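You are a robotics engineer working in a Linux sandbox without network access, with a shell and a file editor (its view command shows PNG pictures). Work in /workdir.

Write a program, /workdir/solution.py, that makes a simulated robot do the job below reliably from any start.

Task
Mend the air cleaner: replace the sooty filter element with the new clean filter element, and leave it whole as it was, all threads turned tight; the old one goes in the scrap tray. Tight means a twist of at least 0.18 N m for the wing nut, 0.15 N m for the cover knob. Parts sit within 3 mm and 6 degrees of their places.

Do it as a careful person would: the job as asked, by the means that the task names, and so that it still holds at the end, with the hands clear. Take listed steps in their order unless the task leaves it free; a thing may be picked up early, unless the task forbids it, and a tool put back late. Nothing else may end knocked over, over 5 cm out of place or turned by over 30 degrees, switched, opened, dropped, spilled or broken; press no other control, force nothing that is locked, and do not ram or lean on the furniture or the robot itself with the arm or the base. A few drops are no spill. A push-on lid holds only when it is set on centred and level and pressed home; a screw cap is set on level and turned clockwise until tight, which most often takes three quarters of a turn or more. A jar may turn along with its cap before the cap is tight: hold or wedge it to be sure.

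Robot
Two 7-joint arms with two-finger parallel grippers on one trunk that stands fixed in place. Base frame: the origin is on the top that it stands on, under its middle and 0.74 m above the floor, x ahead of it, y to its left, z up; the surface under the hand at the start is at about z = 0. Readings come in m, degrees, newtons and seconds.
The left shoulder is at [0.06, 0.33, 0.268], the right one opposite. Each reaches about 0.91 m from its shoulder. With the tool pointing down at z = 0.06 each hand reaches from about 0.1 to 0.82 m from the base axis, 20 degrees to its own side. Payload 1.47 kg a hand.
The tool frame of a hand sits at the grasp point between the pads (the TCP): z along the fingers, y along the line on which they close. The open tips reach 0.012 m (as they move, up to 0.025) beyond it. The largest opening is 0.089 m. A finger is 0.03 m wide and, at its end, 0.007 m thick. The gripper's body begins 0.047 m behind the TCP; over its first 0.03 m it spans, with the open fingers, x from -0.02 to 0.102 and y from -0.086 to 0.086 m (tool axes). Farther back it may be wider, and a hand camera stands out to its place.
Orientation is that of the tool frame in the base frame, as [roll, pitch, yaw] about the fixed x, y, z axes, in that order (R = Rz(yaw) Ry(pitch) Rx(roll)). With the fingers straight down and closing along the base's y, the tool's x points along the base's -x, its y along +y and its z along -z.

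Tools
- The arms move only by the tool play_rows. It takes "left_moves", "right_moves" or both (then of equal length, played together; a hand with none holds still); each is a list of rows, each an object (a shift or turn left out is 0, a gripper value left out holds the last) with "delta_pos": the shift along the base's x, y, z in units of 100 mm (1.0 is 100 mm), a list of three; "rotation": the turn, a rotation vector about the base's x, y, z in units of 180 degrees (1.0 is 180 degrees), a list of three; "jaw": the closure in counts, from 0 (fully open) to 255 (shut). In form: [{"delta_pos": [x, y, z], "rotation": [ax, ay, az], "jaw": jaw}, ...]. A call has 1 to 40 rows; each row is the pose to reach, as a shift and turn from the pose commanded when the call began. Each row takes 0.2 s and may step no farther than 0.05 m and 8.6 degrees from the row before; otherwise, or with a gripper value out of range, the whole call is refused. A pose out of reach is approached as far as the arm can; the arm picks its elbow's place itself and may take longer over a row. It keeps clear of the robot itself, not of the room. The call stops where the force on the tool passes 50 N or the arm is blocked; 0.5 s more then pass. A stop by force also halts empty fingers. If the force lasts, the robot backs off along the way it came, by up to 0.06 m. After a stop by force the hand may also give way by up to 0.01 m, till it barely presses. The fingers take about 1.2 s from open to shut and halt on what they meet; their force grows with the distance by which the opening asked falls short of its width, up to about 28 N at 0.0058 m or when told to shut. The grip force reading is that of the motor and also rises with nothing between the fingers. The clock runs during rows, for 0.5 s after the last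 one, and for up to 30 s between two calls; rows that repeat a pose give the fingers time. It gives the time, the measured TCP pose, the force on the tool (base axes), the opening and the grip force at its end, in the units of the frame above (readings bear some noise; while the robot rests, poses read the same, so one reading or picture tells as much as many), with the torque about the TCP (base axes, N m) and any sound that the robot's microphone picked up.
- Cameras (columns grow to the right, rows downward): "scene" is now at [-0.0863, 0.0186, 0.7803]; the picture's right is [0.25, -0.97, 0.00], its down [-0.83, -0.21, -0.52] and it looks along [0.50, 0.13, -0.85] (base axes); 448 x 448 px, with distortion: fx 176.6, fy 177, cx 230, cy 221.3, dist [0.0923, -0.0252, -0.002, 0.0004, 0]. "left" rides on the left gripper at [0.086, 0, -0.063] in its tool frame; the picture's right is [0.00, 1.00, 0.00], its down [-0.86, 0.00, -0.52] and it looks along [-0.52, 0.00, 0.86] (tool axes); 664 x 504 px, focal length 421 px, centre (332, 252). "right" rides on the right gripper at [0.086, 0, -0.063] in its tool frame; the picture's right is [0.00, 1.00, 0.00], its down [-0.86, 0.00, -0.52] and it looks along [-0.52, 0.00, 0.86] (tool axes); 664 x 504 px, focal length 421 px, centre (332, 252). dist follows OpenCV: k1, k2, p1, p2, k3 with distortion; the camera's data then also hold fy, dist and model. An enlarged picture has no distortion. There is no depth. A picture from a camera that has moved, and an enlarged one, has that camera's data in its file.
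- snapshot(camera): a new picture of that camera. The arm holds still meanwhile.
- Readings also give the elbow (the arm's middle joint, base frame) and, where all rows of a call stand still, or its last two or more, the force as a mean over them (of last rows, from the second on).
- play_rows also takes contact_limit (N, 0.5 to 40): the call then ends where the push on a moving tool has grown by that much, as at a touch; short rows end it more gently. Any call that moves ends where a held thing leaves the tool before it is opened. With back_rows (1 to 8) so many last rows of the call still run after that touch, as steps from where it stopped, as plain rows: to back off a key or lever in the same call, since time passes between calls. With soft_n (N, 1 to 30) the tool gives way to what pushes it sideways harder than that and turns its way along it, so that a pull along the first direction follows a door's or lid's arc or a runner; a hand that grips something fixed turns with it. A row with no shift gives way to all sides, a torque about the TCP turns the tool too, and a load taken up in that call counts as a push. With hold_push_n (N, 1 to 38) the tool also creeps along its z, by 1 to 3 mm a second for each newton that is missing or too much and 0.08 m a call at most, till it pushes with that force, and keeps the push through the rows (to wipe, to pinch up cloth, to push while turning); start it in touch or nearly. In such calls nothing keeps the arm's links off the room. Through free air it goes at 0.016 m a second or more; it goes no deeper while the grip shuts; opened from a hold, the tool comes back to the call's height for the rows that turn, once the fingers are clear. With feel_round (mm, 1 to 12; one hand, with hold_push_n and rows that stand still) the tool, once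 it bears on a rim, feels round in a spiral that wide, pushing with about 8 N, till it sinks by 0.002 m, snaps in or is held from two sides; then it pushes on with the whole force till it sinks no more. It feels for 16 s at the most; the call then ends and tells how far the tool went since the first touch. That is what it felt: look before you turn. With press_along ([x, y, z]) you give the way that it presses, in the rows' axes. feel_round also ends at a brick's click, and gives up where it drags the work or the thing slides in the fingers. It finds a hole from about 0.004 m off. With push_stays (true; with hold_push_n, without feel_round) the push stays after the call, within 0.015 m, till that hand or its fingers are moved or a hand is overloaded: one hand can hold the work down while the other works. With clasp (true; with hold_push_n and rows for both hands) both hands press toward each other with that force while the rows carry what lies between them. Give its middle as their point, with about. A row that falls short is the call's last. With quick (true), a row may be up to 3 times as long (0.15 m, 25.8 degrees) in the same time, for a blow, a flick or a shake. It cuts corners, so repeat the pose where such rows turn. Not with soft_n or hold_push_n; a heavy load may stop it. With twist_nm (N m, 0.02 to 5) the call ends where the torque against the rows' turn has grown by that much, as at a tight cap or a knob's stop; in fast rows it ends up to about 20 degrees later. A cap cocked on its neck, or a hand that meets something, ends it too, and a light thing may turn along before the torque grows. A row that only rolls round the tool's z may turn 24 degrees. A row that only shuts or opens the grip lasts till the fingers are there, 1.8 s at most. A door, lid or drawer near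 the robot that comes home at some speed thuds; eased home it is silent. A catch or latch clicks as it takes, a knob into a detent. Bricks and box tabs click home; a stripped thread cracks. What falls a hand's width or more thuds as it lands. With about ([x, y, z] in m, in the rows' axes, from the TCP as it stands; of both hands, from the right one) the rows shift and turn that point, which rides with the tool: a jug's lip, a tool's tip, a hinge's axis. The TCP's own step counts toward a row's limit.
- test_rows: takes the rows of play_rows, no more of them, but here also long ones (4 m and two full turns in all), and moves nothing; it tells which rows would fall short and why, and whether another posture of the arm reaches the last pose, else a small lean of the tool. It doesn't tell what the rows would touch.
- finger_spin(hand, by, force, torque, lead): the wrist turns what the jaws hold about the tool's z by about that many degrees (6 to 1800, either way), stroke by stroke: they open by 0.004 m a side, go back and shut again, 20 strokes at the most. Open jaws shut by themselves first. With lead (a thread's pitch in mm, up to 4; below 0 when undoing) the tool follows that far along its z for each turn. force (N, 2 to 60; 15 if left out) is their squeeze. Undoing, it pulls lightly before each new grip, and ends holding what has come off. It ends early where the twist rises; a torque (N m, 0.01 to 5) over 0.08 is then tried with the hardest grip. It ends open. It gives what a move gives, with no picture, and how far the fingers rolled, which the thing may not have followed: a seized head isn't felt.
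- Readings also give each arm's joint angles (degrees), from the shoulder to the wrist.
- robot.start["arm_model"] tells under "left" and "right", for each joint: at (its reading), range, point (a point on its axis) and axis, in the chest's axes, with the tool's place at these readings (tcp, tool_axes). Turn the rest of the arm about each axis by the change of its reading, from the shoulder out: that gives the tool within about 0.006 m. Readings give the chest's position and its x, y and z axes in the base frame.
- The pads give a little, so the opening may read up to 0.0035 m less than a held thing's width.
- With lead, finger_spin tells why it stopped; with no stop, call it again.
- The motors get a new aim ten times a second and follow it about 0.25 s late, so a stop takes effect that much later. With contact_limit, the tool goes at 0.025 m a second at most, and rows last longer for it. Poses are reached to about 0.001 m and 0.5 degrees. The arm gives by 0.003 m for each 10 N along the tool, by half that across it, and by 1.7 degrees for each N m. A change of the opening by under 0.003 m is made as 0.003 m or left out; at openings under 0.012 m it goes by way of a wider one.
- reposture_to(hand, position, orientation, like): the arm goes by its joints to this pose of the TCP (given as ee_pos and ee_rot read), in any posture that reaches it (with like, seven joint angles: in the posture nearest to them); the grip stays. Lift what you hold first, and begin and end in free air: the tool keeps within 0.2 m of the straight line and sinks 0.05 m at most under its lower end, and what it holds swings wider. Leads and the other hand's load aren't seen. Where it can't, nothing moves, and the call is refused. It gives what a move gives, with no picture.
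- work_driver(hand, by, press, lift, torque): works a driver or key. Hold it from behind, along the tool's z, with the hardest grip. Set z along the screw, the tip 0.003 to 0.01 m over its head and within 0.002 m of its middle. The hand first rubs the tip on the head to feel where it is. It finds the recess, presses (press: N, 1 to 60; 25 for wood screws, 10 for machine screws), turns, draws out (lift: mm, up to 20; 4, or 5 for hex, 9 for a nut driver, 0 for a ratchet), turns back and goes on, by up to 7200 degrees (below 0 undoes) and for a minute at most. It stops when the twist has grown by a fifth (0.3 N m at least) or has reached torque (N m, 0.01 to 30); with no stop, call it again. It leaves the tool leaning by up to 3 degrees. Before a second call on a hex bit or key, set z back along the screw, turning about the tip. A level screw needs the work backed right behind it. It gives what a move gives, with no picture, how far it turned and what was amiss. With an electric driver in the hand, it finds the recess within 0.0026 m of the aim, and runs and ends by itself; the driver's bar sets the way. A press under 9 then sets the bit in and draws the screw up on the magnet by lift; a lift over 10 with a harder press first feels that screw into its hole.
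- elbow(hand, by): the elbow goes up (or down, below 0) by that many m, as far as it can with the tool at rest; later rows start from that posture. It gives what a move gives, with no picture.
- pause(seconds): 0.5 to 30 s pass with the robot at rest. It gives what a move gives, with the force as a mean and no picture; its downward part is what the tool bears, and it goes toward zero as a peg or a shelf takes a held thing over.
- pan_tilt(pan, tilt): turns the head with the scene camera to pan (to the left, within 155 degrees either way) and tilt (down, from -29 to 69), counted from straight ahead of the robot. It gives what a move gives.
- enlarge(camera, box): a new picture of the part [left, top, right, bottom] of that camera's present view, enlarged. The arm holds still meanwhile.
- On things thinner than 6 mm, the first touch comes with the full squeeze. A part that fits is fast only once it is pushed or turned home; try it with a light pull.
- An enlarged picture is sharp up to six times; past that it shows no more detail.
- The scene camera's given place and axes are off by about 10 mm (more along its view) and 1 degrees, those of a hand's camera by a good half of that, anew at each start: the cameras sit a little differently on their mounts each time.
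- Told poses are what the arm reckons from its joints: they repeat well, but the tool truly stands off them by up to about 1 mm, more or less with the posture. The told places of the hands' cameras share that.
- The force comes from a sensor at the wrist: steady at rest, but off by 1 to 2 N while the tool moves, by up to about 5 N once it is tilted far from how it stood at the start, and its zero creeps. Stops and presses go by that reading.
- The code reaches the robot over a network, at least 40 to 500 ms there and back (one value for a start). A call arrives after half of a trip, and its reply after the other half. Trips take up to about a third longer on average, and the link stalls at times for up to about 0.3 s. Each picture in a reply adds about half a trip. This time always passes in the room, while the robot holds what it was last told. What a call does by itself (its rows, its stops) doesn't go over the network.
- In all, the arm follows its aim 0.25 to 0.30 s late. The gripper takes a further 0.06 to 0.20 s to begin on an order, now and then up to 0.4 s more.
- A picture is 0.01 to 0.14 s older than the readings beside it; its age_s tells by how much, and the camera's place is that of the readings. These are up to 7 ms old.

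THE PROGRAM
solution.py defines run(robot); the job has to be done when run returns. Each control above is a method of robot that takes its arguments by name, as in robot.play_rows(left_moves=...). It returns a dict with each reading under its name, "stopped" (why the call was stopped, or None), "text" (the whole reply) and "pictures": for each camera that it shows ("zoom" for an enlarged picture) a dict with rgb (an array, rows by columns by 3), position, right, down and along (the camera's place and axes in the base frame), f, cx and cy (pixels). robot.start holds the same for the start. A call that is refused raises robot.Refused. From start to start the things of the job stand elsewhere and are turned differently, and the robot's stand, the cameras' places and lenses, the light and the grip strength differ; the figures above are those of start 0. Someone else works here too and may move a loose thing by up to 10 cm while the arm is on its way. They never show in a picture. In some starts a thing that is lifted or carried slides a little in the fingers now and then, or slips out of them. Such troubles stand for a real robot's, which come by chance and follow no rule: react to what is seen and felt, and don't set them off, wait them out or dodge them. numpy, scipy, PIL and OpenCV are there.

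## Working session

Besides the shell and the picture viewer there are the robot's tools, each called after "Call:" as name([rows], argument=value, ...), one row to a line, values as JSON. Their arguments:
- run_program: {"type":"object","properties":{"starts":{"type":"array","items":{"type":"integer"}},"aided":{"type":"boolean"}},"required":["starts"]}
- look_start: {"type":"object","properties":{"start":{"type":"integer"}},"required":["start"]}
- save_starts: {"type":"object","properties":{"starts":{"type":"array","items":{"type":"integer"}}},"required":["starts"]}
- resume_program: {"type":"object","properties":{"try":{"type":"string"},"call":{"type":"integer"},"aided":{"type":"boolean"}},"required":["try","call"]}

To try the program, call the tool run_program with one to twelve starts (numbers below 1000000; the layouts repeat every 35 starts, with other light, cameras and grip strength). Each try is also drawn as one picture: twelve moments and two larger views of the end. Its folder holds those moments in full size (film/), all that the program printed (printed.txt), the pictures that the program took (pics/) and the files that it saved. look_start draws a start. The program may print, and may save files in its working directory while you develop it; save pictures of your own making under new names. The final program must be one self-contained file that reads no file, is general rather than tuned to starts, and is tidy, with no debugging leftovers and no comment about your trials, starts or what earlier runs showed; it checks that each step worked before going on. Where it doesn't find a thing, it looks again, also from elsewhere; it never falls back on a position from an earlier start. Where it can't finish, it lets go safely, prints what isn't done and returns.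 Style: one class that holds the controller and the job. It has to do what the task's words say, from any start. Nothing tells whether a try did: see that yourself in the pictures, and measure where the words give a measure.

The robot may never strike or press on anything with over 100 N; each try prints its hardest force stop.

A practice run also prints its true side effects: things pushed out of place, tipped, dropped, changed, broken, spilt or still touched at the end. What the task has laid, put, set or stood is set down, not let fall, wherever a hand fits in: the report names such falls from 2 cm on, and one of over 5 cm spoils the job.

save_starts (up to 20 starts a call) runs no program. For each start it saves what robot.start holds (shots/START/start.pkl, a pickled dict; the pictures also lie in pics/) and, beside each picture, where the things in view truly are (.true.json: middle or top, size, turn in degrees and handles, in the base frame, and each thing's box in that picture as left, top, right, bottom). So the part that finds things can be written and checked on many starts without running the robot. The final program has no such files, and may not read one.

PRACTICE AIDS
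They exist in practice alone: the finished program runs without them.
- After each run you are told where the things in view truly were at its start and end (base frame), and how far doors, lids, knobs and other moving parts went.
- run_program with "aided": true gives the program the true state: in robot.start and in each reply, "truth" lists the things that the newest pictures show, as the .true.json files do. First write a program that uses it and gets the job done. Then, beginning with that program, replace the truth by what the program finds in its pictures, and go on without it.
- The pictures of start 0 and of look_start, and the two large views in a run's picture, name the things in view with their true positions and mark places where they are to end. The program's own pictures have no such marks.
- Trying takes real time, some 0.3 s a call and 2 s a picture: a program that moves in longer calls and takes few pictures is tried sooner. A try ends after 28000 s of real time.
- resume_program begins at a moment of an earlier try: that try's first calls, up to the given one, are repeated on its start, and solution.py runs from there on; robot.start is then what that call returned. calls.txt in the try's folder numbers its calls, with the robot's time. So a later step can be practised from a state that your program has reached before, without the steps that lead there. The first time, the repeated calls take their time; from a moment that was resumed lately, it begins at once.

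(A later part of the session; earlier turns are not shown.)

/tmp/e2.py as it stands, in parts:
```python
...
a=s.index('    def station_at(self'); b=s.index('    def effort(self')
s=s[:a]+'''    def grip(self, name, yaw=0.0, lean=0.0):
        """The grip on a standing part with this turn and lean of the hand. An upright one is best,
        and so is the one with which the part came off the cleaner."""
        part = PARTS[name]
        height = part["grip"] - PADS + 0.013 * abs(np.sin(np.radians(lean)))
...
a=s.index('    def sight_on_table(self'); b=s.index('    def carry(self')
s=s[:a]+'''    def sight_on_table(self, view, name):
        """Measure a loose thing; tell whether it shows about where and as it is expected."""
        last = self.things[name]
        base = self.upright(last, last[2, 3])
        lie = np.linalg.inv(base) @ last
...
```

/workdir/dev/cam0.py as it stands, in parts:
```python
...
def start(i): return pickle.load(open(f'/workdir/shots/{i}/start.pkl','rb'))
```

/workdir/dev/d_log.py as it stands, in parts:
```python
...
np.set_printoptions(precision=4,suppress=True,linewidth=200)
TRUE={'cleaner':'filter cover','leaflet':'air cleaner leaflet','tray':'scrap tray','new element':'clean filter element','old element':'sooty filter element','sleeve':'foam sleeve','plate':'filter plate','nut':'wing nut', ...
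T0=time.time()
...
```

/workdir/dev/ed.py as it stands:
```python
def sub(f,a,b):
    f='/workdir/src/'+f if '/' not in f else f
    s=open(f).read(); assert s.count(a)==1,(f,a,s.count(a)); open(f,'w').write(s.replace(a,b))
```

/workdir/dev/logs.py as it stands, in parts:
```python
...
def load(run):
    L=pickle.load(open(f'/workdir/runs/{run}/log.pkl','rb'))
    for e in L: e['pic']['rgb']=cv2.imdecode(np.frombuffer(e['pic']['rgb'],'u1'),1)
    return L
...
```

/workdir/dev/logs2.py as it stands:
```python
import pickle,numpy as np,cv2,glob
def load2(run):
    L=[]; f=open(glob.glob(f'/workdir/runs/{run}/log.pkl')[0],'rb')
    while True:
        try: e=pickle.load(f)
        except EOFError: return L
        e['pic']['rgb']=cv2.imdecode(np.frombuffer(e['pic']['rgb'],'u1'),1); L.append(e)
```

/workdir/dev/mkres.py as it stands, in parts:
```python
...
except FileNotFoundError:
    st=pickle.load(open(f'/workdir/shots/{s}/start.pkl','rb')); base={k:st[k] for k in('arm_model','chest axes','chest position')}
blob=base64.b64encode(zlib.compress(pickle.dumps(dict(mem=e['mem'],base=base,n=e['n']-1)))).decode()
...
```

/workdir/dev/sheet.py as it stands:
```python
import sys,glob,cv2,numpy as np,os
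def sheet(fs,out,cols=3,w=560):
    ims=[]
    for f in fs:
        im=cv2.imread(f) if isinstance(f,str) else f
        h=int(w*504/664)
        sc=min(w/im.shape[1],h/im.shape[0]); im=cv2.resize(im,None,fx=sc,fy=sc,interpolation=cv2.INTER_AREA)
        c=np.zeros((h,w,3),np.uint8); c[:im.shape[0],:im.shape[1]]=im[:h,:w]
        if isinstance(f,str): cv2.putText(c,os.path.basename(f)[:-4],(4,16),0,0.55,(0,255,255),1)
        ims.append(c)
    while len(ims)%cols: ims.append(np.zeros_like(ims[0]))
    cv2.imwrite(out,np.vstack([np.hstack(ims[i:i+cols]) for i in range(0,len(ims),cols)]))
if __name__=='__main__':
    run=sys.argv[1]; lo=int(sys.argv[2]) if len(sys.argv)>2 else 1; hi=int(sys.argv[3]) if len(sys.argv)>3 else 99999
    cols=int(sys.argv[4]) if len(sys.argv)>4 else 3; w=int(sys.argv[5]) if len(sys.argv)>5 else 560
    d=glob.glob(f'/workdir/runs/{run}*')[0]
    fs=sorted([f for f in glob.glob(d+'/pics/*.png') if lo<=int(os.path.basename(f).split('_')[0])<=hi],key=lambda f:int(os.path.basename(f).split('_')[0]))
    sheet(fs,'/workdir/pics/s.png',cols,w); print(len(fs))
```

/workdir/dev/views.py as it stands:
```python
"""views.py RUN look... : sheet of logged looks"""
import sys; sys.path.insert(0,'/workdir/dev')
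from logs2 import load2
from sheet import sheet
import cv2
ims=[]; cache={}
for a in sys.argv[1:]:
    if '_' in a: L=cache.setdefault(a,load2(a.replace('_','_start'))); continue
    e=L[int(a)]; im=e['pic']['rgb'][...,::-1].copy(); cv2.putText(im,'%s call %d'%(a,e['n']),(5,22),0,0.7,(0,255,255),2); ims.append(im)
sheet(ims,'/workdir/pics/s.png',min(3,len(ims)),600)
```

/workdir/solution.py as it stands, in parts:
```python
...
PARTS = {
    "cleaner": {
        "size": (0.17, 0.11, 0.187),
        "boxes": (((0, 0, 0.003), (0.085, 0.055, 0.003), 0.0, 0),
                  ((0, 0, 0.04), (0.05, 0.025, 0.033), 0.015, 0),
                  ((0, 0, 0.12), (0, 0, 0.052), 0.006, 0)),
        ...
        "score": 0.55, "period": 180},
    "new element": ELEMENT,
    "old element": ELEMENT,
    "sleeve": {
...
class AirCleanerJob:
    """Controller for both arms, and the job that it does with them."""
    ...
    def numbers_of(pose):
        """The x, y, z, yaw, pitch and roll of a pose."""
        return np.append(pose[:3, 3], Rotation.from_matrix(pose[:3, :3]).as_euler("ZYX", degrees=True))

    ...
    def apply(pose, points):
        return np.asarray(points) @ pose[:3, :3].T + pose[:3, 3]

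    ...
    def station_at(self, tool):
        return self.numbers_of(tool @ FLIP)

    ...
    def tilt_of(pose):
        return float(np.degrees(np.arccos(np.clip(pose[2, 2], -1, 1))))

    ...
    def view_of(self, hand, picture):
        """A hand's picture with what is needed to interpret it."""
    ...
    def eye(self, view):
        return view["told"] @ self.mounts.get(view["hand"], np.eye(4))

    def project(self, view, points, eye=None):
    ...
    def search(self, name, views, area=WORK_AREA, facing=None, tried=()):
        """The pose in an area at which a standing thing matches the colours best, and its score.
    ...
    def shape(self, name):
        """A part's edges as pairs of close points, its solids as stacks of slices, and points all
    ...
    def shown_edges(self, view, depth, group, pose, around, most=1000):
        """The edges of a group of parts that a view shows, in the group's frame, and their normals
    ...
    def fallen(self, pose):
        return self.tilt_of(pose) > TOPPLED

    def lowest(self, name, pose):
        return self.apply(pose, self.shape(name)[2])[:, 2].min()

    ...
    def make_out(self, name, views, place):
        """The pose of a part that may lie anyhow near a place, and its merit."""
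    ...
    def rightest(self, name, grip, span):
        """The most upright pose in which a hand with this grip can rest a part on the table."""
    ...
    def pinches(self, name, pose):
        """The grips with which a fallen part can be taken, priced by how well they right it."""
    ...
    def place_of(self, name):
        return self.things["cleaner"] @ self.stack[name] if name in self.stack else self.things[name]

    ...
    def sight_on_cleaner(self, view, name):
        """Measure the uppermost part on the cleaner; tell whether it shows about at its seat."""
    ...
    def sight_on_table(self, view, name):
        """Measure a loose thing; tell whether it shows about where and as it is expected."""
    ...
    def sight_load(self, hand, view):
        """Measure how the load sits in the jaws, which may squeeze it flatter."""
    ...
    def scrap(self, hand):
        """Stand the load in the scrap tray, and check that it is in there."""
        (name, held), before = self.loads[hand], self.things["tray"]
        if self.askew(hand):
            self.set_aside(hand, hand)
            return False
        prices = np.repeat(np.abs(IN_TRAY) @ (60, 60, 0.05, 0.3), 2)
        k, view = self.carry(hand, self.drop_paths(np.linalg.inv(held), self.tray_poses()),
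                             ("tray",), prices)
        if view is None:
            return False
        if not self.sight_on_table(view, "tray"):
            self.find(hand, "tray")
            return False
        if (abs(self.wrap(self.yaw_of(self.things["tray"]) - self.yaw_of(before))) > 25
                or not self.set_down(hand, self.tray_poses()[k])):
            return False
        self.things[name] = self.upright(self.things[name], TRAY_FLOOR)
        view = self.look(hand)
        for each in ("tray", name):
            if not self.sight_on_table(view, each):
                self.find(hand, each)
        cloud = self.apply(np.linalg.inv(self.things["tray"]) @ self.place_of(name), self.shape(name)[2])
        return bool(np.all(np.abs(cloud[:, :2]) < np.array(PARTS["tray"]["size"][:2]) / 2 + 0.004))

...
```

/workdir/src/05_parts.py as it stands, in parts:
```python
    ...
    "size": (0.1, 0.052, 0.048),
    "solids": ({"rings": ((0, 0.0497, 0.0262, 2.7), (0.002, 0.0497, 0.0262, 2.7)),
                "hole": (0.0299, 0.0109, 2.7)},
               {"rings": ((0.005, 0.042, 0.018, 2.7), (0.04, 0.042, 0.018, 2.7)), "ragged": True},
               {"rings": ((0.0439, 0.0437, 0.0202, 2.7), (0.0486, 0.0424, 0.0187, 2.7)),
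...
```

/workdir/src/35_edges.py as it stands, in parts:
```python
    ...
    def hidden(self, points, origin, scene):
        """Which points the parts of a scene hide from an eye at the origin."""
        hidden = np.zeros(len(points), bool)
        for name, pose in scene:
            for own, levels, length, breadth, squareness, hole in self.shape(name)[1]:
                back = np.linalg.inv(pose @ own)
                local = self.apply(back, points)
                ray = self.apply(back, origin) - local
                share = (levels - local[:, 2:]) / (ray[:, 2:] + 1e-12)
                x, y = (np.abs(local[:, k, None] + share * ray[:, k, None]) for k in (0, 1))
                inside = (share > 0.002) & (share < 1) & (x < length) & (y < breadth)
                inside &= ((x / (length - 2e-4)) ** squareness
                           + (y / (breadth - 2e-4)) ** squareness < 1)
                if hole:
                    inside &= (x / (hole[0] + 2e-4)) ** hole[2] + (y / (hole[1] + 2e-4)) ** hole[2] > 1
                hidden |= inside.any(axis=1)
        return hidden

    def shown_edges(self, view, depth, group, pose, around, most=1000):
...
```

```bash
cd /workdir; cat > dev/t30.py <<'EOF'
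"""t30.py RUN name looks... : pose search on logged views"""
import sys,pickle,time; sys.path[:0]=['/workdir','/workdir/dev']
import solution as S,numpy as np,cv2
from logs2 import load2
from sheet import sheet
np.set_printoptions(precision=4,suppress=True,linewidth=200)
TRUE={'cleaner':'filter cover','leaflet':'air cleaner leaflet','tray':'scrap tray','new element':'clean filter element','old element':'sooty filter element','sleeve':'foam sleeve','plate':'filter plate','nut':'wing nut','cover':'filter cover','knob':'cover knob'}
class R: pass
def job(run,L,n):
    s=int(run.split('start')[1]); r=R()
    import glob,os
    f=f'/workdir/shots/{s}/start.pkl'
    r.start=pickle.load(open(f,'rb'))
    j=S.AirCleanerJob(r); j.__dict__.update(L[n]['mem']); j.things=dict(j.things); j.stack=dict(j.stack); return j
def views(j,L,ns):
    V=[]
    for n in ns:
        e=L[n]; j.state.update(e['state']); j.loads=dict(e['mem']['loads']); V.append(j.view_of(e['hand'],e['pic']))
    return V
def draw(j,v,name,pose,zoom=True):
    im=np.ascontiguousarray(np.clip(v['rgb'],0,255).astype('u1')[...,::-1])
    pts,_=j.shown_edges(v,np.full(v['rays'].shape[:2],9.),[(name,np.eye(4))],pose,[])
    px=j.project(v,j.apply(pose,pts)); c=j.project(v,j.apply(pose,j.shape(name)[2])); m=c.mean(0); h=max(np.ptp(c,axis=0).max()*0.75,40); k=250/h
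    A=np.array([[k,0,250-k*m[0]],[0,k,250-k*m[1]]]); im=cv2.warpAffine(im,A,(500,500),flags=cv2.INTER_CUBIC)
    for p in px: cv2.circle(im,tuple(np.round(k*(p-m)+250).astype(int).tolist()),1,(255,0,255),-1)
    return im
if __name__=='__main__':
    run=sys.argv[1].replace('_','_start'); name=sys.argv[2]; ns=list(map(int,sys.argv[3:])); L=load2(run); j=job(run,L,ns[-1])
    j.things.pop(name,None); j.stack.pop(name,None); V=views(j,L,ns)
    t=[t for n in ns for t in (L[n]['truth'] or []) if t['name']==TRUE[name]]; print(t[-1:] )
    x,y=t[-1]['centre'][:2]
    place,sc=j.search(name,V,(x-.2,y-.2,x+.2,y+.2)); print('search',j.numbers_of(place),sc)
    m=j.measure_loose
    def ml(*a):
        t=time.time(); p,q=m(*a); print('  ',j.numbers_of(a[2]).round(3),'tilt %.0f'%j.tilt_of(a[2]),'->',j.apply(p,(0,0,S.PARTS[name]['size'][2]/2)),'tilt %.0f low %.4f merit %.2f %.1fs'%(j.tilt_of(p),j.lowest(name,p),q,time.time()-t)); return p,q
    j.measure_loose=ml
    t=time.time(); pose,merit=j.make_out(name,V,place); print(j.numbers_of(pose),merit,time.time()-t)
    t=time.time(); G=j.pinches(name,pose) if j.fallen(pose) else []; print(len(G),'%.1fs'%(time.time()-t))
    for g in G[:24:3]: print(j.station_at(pose@g.pose).round(3),'span %.4f price %.1f after %.0f'%(g.span,g.price,j.tilt_of(j.rightest(name,g.pose,g.span))))
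    sheet([draw(j,v,name,pose) for v in V],'/workdir/pics/s.png',len(V),500)
EOF
ls shots | tr '\n' ' '; python3 dev/views.py 027_39 39 40 41 42 43 44
```

```text
0 1 10 11 12 13 14 15 16 17 18 19 2 20 21 22 23 24 25 26 27 28 29 3 30 31 32 33 34 4 5 6 7 8 9 
```

Call:
save_starts(starts=[39,69,57])

```text
shots/39: start.pkl, pics/000_scene.true.json, pics/000_right.true.json, pics/000_left.true.json
shots/69: start.pkl, pics/000_scene.true.json, pics/000_right.true.json, pics/000_left.true.json
shots/57: start.pkl, pics/000_scene.true.json, pics/000_right.true.json, pics/000_left.true.json
```

View /workdir/pics/s.png

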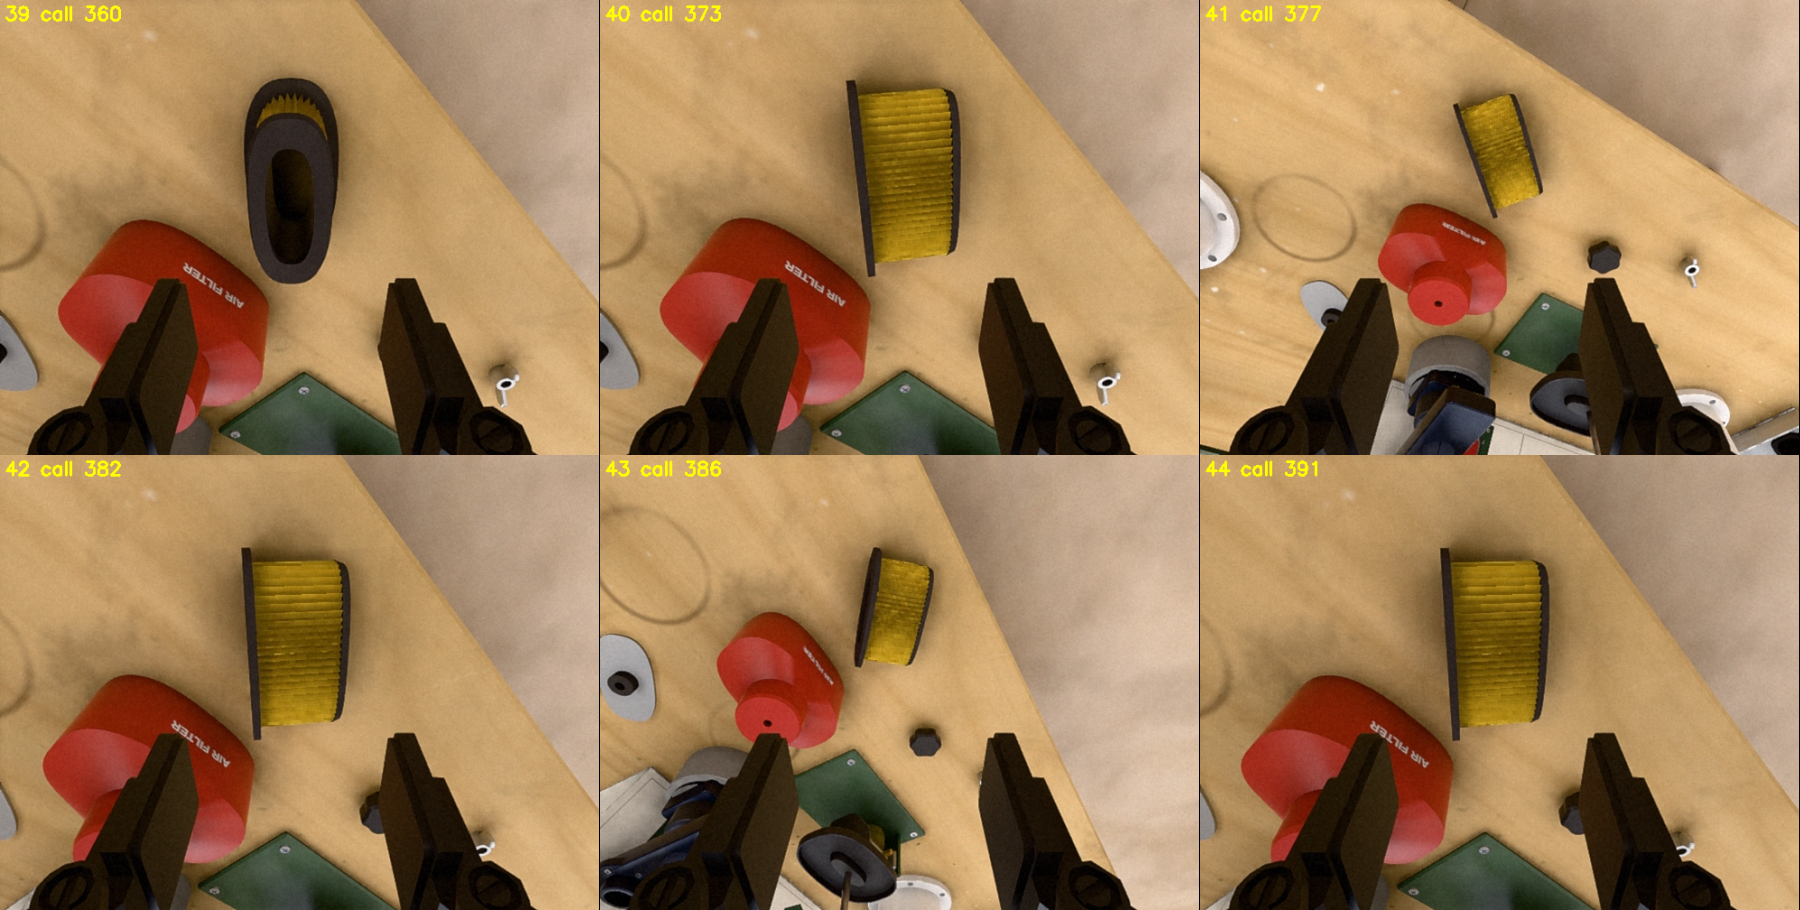

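```bash
cd /workdir; python3 dev/t30.py 027_69 sleeve 28 30; cp pics/s.png pics/s1.png
```

```text
[{'name': 'foam sleeve', 'centre': [0.456, 0.349, 0.028], 'size': [0.104, 0.056, 0.041], 'yaw': 0.0, 'tilt': 90, 'foot_top_z': [-0.003, 0.059]}]
search [  0.4545   0.3475   0.     174.       0.       0.    ] 0.7351072430610657
   [  0.455   0.348   0.    174.      0.      0.   ] tilt 0 -> [0.4568 0.3472 0.0167] tilt 0 low -0.0038 merit 0.24 1.0s
   [   0.456    0.37     0.027 -179.132    2.303  -88.975] tilt 89 -> [0.4571 0.35   0.0261] tilt 90 low -0.0024 merit 0.44 1.4s
   [  0.457   0.33    0.028   0.635  -3.65  -89.859] tilt 90 -> [0.4571 0.35   0.0262] tilt 90 low -0.0023 merit 0.44 1.3s
   [  0.455   0.35    0.042   0.236  -0.195 176.644] tilt 177 -> [0.4573 0.3445 0.0173] tilt 173 low -0.0074 merit 0.24 1.4s
   [ 0.456  0.348 -0.    -0.687 -0.886 -2.899] tilt 3 -> [0.4568 0.3443 0.0202] tilt 3 low -0.0017 merit 0.26 0.9s
   [  0.521   0.346   0.045 -14.081 -44.685  10.533] tilt 46 -> [0.5033 0.3459 0.0604] tilt 43 low 0.0101 merit 0.11 1.7s
[  0.457    0.3295   0.0261  -0.3102  -3.2039 -89.7006] 0.44495412844036697 9.377555847167969
14 0.1s
[  0.456   0.35    0.046 179.69    3.204  -0.299] span 0.0410 price 7.5 after 36
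[ 0.461  0.35   0.046 -0.231 11.796  0.305] span 0.0410 price 7.8 after 36
[   0.476    0.35     0.038 -179.837  -56.795   -0.546] span 0.0410 price 8.3 after 30
[  0.446   0.35    0.043 179.511  33.203  -0.357] span 0.0410 price 8.5 after 36
[ 0.468  0.35   0.041 -0.026 41.795  0.401] span 0.0410 price 8.8 after 36
```

```bash
cd /workdir; python3 dev/t30.py 027_39 "new element" 42 43; python3 - <<'EOF'
import cv2,numpy as np
a=cv2.imread('/workdir/pics/s1.png'); b=cv2.imread('/workdir/pics/s.png'); cv2.imwrite('/workdir/pics/s2.png',np.hstack([a,b]))
EOF
```

```text
[{'name': 'clean filter element', 'centre': [0.276, 0.086, 0.023], 'size': [0.1, 0.052, 0.048], 'yaw': -132.0, 'tilt': 99, 'foot_top_z': [-0.009, 0.055]}]
search [ 0.2805  0.0905  0.     42.      0.      0.    ] 0.6735019087791443
   [ 0.281  0.091  0.    42.     0.     0.   ] tilt 0 -> [0.2724 0.0812 0.0287] tilt 0 low 0.0047 merit 0.29 0.7s
   [ 0.256  0.101  0.025 47.564  4.646 97.526] tilt 98 -> [0.2755 0.0827 0.0225] tilt 97 low -0.0013 merit 0.48 0.8s
   [  0.292   0.102   0.034  45.097 -48.401   0.544] tilt 48 -> [0.2815 0.0892 0.0488] tilt 41 low -0.0021 merit 0.36 1.0s
   [   0.271    0.082    0.044  -82.886   84.041 -132.195] tilt 94 -> [0.2877 0.0996 0.0385] tilt 97 low -0.0079 merit 0.39 1.0s
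   [  0.3     0.113   0.042 141.698  84.196 -78.279] tilt 89 -> [0.2848 0.0959 0.0367] tilt 96 low -0.0103 merit 0.30 1.0s
   [   0.278    0.088    0.009 -119.598  -15.105   -0.686] tilt 15 -> [0.2808 0.0863 0.0345] tilt 9 low 0.0027 merit 0.31 0.7s
[ 0.2581  0.099   0.0253 46.6559 -2.7428 96.6903] 0.4841628959276018 6.692503929138184
13 0.2s
[ 0.277  0.08   0.04  46.656 -2.743  6.69 ] span 0.0486 price 7.4 after 36
[   0.28     0.084    0.04  -131.577  -12.154   -6.837] span 0.0486 price 7.7 after 36
[ 0.283  0.087  0.038 50.406 27.038  7.507] span 0.0486 price 8.1 after 36
[   0.27     0.074    0.038 -137.305   32.511   -7.932] span 0.0486 price 8.3 after 36
[   0.287    0.093    0.032 -122.772  -56.638  -12.217] span 0.0486 price 9.1 after 36
```

View /workdir/pics/s2.png

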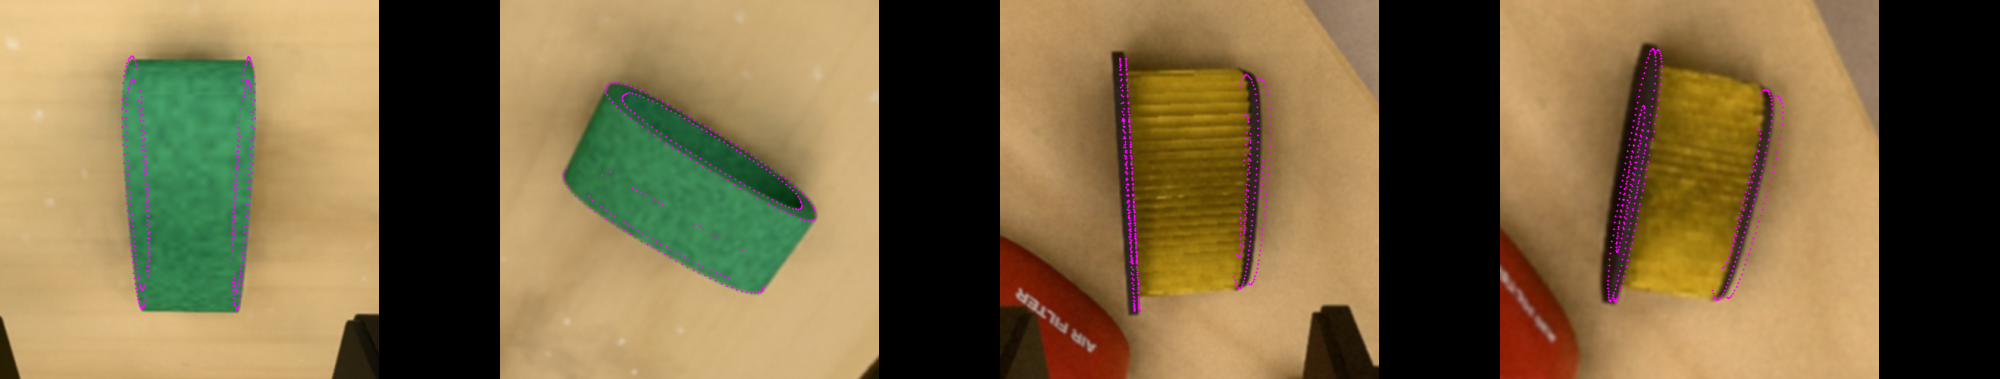

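```bash
cd /workdir; cat > /tmp/e4.py <<'EOF'
import sys; sys.path.insert(0,'/workdir/dev')
from ed import sub
sub('35_edges.py','''                share = (levels - local[:, 2:]) / (ray[:, 2:] + 1e-12)
                x, y = (np.abs(local[:, k, None] + share * ray[:, k, None]) for k in (0, 1))
                inside = (share > 0.002) & (share < 1) & (x < length) & (y < breadth)
''','''                share = (levels - local[:, 2:]) / (ray[:, 2:] + 1e-12)
                lengths = np.linalg.norm(ray, axis=1, keepdims=True)
                if len(levels) > 1 and np.any(np.abs(ray[:, 2:]) < 0.4 * lengths):
                    share = np.geomspace(0.0006, 2 * length.max(), 28) / lengths
                    z = local[:, 2:] + share * ray[:, 2:]
                    length, breadth, squareness = (np.interp(z, levels, size, 1e-3, 1e-3)
                                                   for size in (length, breadth, squareness))
                x, y = (np.abs(local[:, k, None] + share * ray[:, k, None]) for k in (0, 1))
                inside = (share > 0.002) & (share < 1) & (x < length) & (y < breadth)
''')
EOF
python3 /tmp/e4.py; sed -i 's/(0.002, 0.0497, 0.0262, 2.7))/(0.004, 0.0497, 0.0262, 2.7))/; s/((0.005, 0.042, 0.018, 2.7), (0.04, 0.042, 0.018, 2.7))/((0.004, 0.042, 0.018, 2.7), (0.044, 0.042, 0.018, 2.7))/' src/05_parts.py; dev/build.sh;  python3 dev/t30.py 027_69 sleeve 28 30 | head -9; cp pics/s.png pics/s1.png; python3 dev/t30.py 027_39 "new element" 42 43 | head -9; python3 - <<'EOF'
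import cv2,numpy as np
a=cv2.imread('/workdir/pics/s1.png'); b=cv2.imread('/workdir/pics/s.png'); cv2.imwrite('/workdir/pics/s2.png',np.hstack([a,b]))
EOF
cat dev/sheet.py
```

```text
[{'name': 'foam sleeve', 'centre': [0.456, 0.349, 0.028], 'size': [0.104, 0.056, 0.041], 'yaw': 0.0, 'tilt': 90, 'foot_top_z': [-0.003, 0.059]}]
search [  0.4545   0.3475   0.     174.       0.       0.    ] 0.7351072430610657
   [  0.455   0.348   0.    174.      0.      0.   ] tilt 0 -> [0.4568 0.3472 0.0167] tilt 0 low -0.0038 merit 0.24 0.9s
   [   0.456    0.37     0.027 -179.132    2.303  -88.975] tilt 89 -> [0.4571 0.35   0.0261] tilt 90 low -0.0024 merit 0.76 0.9s
   [  0.457   0.33    0.028   0.635  -3.65  -89.859] tilt 90 -> [0.4572 0.35   0.0261] tilt 90 low -0.0023 merit 0.74 0.8s
   [  0.455   0.35    0.042   0.236  -0.195 176.644] tilt 177 -> [0.4573 0.3445 0.0173] tilt 173 low -0.0074 merit 0.24 1.0s
   [ 0.456  0.348 -0.    -0.687 -0.886 -2.899] tilt 3 -> [0.4568 0.3443 0.0202] tilt 3 low -0.0017 merit 0.26 0.7s
   [  0.521   0.346   0.045 -14.081 -44.685  10.533] tilt 46 -> [0.5032 0.3459 0.0603] tilt 43 low 0.0100 merit 0.11 1.3s
[  0.457    0.3295   0.026  179.7095   3.1906  89.799 ] 0.7551020408163265 7.275346279144287
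[{'name': 'clean filter element', 'centre': [0.276, 0.086, 0.023], 'size': [0.1, 0.052, 0.048], 'yaw': -132.0, 'tilt': 99, 'foot_top_z': [-0.009, 0.055]}]
search [ 0.2805  0.0905  0.     42.      0.      0.    ] 0.6735019087791443
   [ 0.281  0.091  0.    42.     0.     0.   ] tilt 0 -> [0.2722 0.0809 0.0283] tilt 0 low 0.0043 merit 0.28 0.7s
   [   0.257    0.102    0.025 -132.832   -0.157  -98.471] tilt 98 -> [0.2739 0.0853 0.0218] tilt 98 low -0.0017 merit 0.84 1.0s
   [  0.29    0.101   0.03   40.46  -45.126   0.763] tilt 45 -> [0.2792 0.0884 0.0468] tilt 37 low -0.0021 merit 0.34 1.1s
   [  0.273   0.083   0.044  95.409 -80.134 126.414] tilt 96 -> [0.2879 0.0973 0.0447] tilt 88 low -0.0059 merit 0.33 1.5s
   [  0.304   0.116   0.042 -38.052 -82.552  77.268] tilt 88 -> [0.2851 0.0968 0.0355] tilt 97 low -0.0111 merit 0.29 1.7s
   [  0.268   0.08    0.056  56.117 -38.941 158.371] tilt 136 -> [0.2805 0.088  0.0395] tilt 139 low -0.0060 merit 0.36 1.6s
[   0.2566    0.1016    0.0253 -132.7557   -3.5646  -98.3656] 0.8446280991735537 9.28955888748169
import sys,glob,cv2,numpy as np,os
def sheet(fs,out,cols=3,w=560):
    ims=[]
    for f in fs:
        im=cv2.imread(f) if isinstance(f,str) else f
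        h=int(w*504/664)
        sc=min(w/im.shape[1],h/im.shape[0]); im=cv2.resize(im,None,fx=sc,fy=sc,interpolation=cv2.INTER_AREA)
        c=np.zeros((h,w,3),np.uint8); c[:im.shape[0],:im.shape[1]]=im[:h,:w]
        if isinstance(f,str): cv2.putText(c,os.path.basename(f)[:-4],(4,16),0,0.55,(0,255,255),1)
        ims.append(c)
    while len(ims)%cols: ims.append(np.zeros_like(ims[0]))
    cv2.imwrite(out,np.vstack([np.hstack(ims[i:i+cols]) for i in range(0,len(ims),cols)]))
if __name__=='__main__':
    run=sys.argv[1]; lo=int(sys.argv[2]) if len(sys.argv)>2 else 1; hi=int(sys.argv[3]) if len(sys.argv)>3 else 99999
    cols=int(sys.argv[4]) if len(sys.argv)>4 else 3; w=int(sys.argv[5]) if len(sys.argv)>5 else 560
    d=glob.glob(f'/workdir/runs/{run}*')[0]
    fs=sorted([f for f in glob.glob(d+'/pics/*.png') if lo<=int(os.path.basename(f).split('_')[0])<=hi],key=lambda f:int(os.path.basename(f).split('_')[0]))
    sheet(fs,'/workdir/pics/s.png',cols,w); print(len(fs))
```

View /workdir/pics/s2.png

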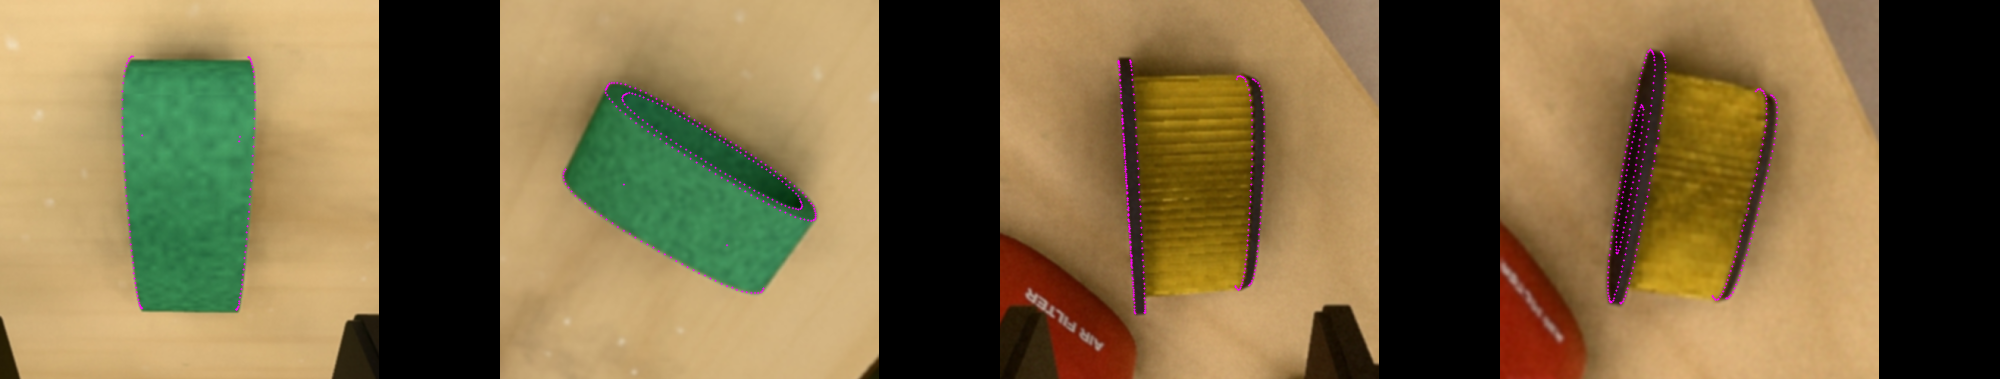

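```bash
cd /workdir; cat src_v1/[0-8]*.py > dev/sol_v1.py; cat > dev/t31.py <<'EOF'
import sys,pickle,time; sys.path[:0]=['/workdir','/workdir/dev']
import solution as S,sol_v1 as V1,numpy as np
from logs2 import load2
from t30 import TRUE,R
np.set_printoptions(precision=1,suppress=True,linewidth=200)
for run in sys.argv[1:]:
    run=run.replace('_','_start'); L=load2(run); r=R(); r.start=pickle.load(open('/workdir/shots/%s/start.pkl'%run.split('start')[1],'rb'))
    J=[V1.AirCleanerJob(r),S.AirCleanerJob(r)]
    for n,e in enumerate(L[:60]):
        h=e['hand']; m=e['mem']
        if h not in m['mounts']: continue
        out=[]
        for j in J:
            j.__dict__.update(m); j.things=dict(m['things']); j.stack=dict(m['stack']); j.loads=dict(m['loads']); j.state.update(e['state']); v=j.view_of(h,e['pic']); tcp=v['tool'][:3,3]; t=time.time()
            mm=type(j).measure; res=[]
            j.measure=lambda *a,**k: (res.append(mm(j,*a,**k)),res[-1])[1]
            if j.loads[h]:
                name=j.loads[h][0]; j.spans={h:S.PARTS[name]['span']}; j.sight_load(h,v); pose=v['held'][0][1]; kind='held'
            elif np.linalg.norm(tcp[:2]-j.things['cleaner'][:2,3])<0.01 and j.stack:
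                name=list(j.stack)[-1]; j.sight_on_cleaner(v,name); pose=j.place_of(name); kind='seat'
            else:
                name=min(j.things,key=lambda k:np.linalg.norm(j.things[k][:2,3]-tcp[:2]))
                if name in('cleaner','leaflet'): break
                j.sight_on_table(v,name); pose=j.things[name]; kind='table'
            tr=[t for t in e['truth'] or [] if t['name']==TRUE[name]]
            err=(j.apply(pose,(0,0,tr[0]['size'][2]/2))-tr[0]['centre'])*1000 if tr else ''
            out.append('%.2f %s %.1fs'%(res[-1][1],err,time.time()-t))
        if out: print(n,kind,name,' | '.join(out),flush=True)
EOF
(OMP_NUM_THREADS=1 python3 dev/t31.py 025_57 > /tmp/a.txt &  OMP_NUM_THREADS=1 python3 dev/t31.py 027_39 > /tmp/b.txt; wait); cat /tmp/a.txt; head -32 /tmp/b.txt
```

```text
11 seat knob 0.85 [-1.   0.2 -0.2] 0.3s | 0.85 [-1.   0.2 -0.2] 0.4s
12 held knob 0.75 [-0.7 -0.6 -1. ] 0.5s | 0.75 [-0.7 -0.6 -1. ] 0.6s
13 table knob 0.82 [-1.   0.6  0. ] 0.4s | 0.82 [-1.   0.6  0. ] 0.4s
14 seat cover 0.81 [-1.   0.3 -1.1] 0.4s | 0.81 [-1.   0.3 -1.1] 0.5s
15 held cover 0.82 [-0.5  0.1  0.2] 2.7s | 0.82 [-0.5  0.1  0.2] 3.6s
16 table cover 0.80 [-0.9  0.1 -0.5] 0.5s | 0.80 [-0.9  0.1 -0.5] 0.5s
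17 seat nut 0.58 [-1.   0.  -0.3] 0.4s | 0.62 [-1.  -0.  -0.3] 0.5s
18 held nut 0.62 [ 0.1  0.8 -0. ] 2.7s | 0.67 [0.1 0.8 0. ] 3.3s
19 table nut 0.62 [-0.4  0.9  0. ] 0.7s | 0.67 [-0.4  1.  -0. ] 0.8s
20 seat plate 0.91 [-0.4 -0.  -0.4] 0.3s | 0.91 [-0.4 -0.  -0.4] 0.4s
21 held plate 0.86 [-1.2  0.4 -0.6] 3.0s | 0.86 [-1.2  0.4 -0.6] 3.9s
22 table plate 0.93 [-0.6  0.4 -0.5] 0.9s | 0.93 [-0.6  0.4 -0.5] 0.9s
23 seat sleeve 0.93 [-0.8  0.1  0.1] 0.4s | 0.93 [-0.8  0.1  0.1] 0.5s
24 held sleeve 0.88 [ 0.3 -0.3 -0.1] 2.4s | 0.69 [ 0.3 -0.3 -0.1] 4.5s
25 table sleeve 0.96 [-0.6 -0.6 -0.5] 0.6s | 0.75 [-0.6 -0.6 -0.5] 0.8s
26 seat old element 0.77 [-1.1  0.4 -0.4] 0.5s | 0.79 [-1.   0.3 -0.1] 0.5s
27 held old element 0.88 [ 0.1  0.3 -0.9] 3.1s | 0.83 [ 0.   0.3 -1. ] 3.2s
15 seat knob 0.80 [-0.9 -0.5  0.5] 0.3s | 0.80 [-0.9 -0.5  0.5] 0.4s
16 held knob 0.76 [-0.3 -1.  -0.5] 0.3s | 0.76 [-0.3 -1.  -0.5] 0.4s
17 table knob 0.78 [-1.1 -0.3  0. ] 0.3s | 0.78 [-1.1 -0.3  0. ] 0.4s
18 seat cover 0.92 [-1.2 -0.4 -0.4] 0.3s | 0.92 [-1.2 -0.4 -0.4] 0.4s
19 held cover 0.83 [0.  0.1 0.5] 2.0s | 0.83 [0.  0.1 0.5] 2.6s
20 table cover 0.93 [-0.9 -0.3 -0.5] 0.5s | 0.93 [-0.9 -0.3 -0.5] 0.5s
21 seat nut 0.57 [-0.7 -0.4 -0.2] 0.3s | 0.61 [-0.7 -0.4 -0.3] 0.4s
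22 held nut 0.62 [-2.  -0.5  0.7] 2.4s | 0.67 [-2.  -0.5  0.7] 3.1s
23 table nut 0.60 [-1.3  0.3  0. ] 1.0s | 0.67 [-1.1  0.2  0. ] 0.9s
24 seat plate 0.92 [-1.8 -0.9 -0.6] 0.4s | 0.92 [-1.8 -0.9 -0.6] 0.3s
25 held plate 0.59 [ 0.7 -1.4  0.7] 1.5s | 0.58 [ 0.7 -1.4  0.7] 3.7s
26 table plate 0.93 [ 0.2 -1.1 -0.5] 0.8s | 0.93 [ 0.2 -1.1 -0.5] 0.9s
27 seat sleeve 0.95 [-1.1 -0.1  0.6] 0.5s | 0.94 [-1.1 -0.1  0.6] 0.5s
28 held sleeve 0.92 [0.5 1.3 1.2] 2.1s | 0.74 [0.5 1.3 1.2] 4.2s
29 table sleeve 0.95 [-0.   1.  -0.5] 0.6s | 0.77 [-0.   1.  -0.5] 0.8s
33 table new element 0.87 [ 0.6 -0.4 -0. ] 0.8s | 0.78 [ 0.6 -0.4  0. ] 0.6s
34 held new element 0.86 [ 0.8  0.4 -0.5] 3.2s | 0.84 [ 0.8  0.5 -0.4] 3.4s
35 table new element 0.89 [ 0.1 -0.3  0. ] 0.7s | 0.80 [ 0.  -0.3  0. ] 0.6s
36 seat old element 0.82 [-1.1 -0.   0.4] 0.4s | 0.81 [-1.1 -0.2  0.2] 0.4s
37 held old element 0.85 [0.2 0.1 0.3] 2.8s | 0.81 [0.3 0.1 0.3] 3.2s
38 table old element 0.81 [ 0.2  0.6 -0. ] 0.5s | 0.80 [0.3 0.8 0. ] 0.6s
39 table new element 0.87 [-0.6 -0.5  0. ] 0.7s | 0.78 [-0.6 -0.5  0. ] 0.6s
40 table new element 0.28 [-7.5  2.8  1. ] 0.7s | 0.22 [-7.5  2.8  1. ] 0.6s
41 table cover 0.86 [-2.6  0.2 -0.5] 0.3s | 0.86 [-2.6  0.2 -0.5] 0.3s
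42 table new element 0.25 [1.6 2.8 1. ] 0.7s | 0.24 [1.6 2.8 1. ] 0.8s
43 table cover 0.85 [-2.6  0.2 -0.5] 0.6s | 0.85 [-2.6  0.2 -0.5] 0.5s
44 table new element 0.25 [1.6 2.8 1. ] 0.7s | 0.23 [1.6 2.8 1. ] 0.7s
45 table cover 0.82 [-2.5  0.2 -0.5] 0.3s | 0.82 [-2.5  0.2 -0.5] 0.3s
46 table new element 0.26 [1.6 2.8 1. ] 0.6s | 0.26 [1.6 2.8 1. ] 0.6s
47 table cover 0.84 [-2.7 -0.1 -0.5] 0.4s | 0.84 [-2.7 -0.1 -0.5] 0.3s
48 table new element 0.26 [1.6 2.8 1. ] 0.9s | 0.22 [1.6 2.8 1. ] 0.6s
49 table cover 0.86 [-2.3  0.4 -0.5] 0.3s | 0.86 [-2.3  0.4 -0.5] 0.3sTraceback (most recent call last):
  File "/workdir/dev/t31.py", line 26, in <module>
    err=(j.apply(pose,(0,0,tr[0]['size'][2]/2))-tr[0]['centre'])*1000 if tr else ''
                           ~~~~~~~~~~~~~^^^
IndexError: list index out of range
```

```bash
cd /workdir; cat > /tmp/v.py <<'EOF'
import sys; sys.path[:0]=['/workdir','/workdir/dev']
from t30 import *
ims=[]
for run,n,name in (('025_start57',25,'sleeve'),('027_start39',29,'sleeve'),('027_start39',33,'new element')):
    L=load2(run); j=job(run,L,n); v=views(j,L,[n])[0]; j.sight_on_table(v,name); ims.append(draw(j,v,name,j.things[name]))
cv2.imwrite('/workdir/pics/s.png',np.hstack(ims))
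EOF
python3 /tmp/v.py
```

```text
(no output)
```

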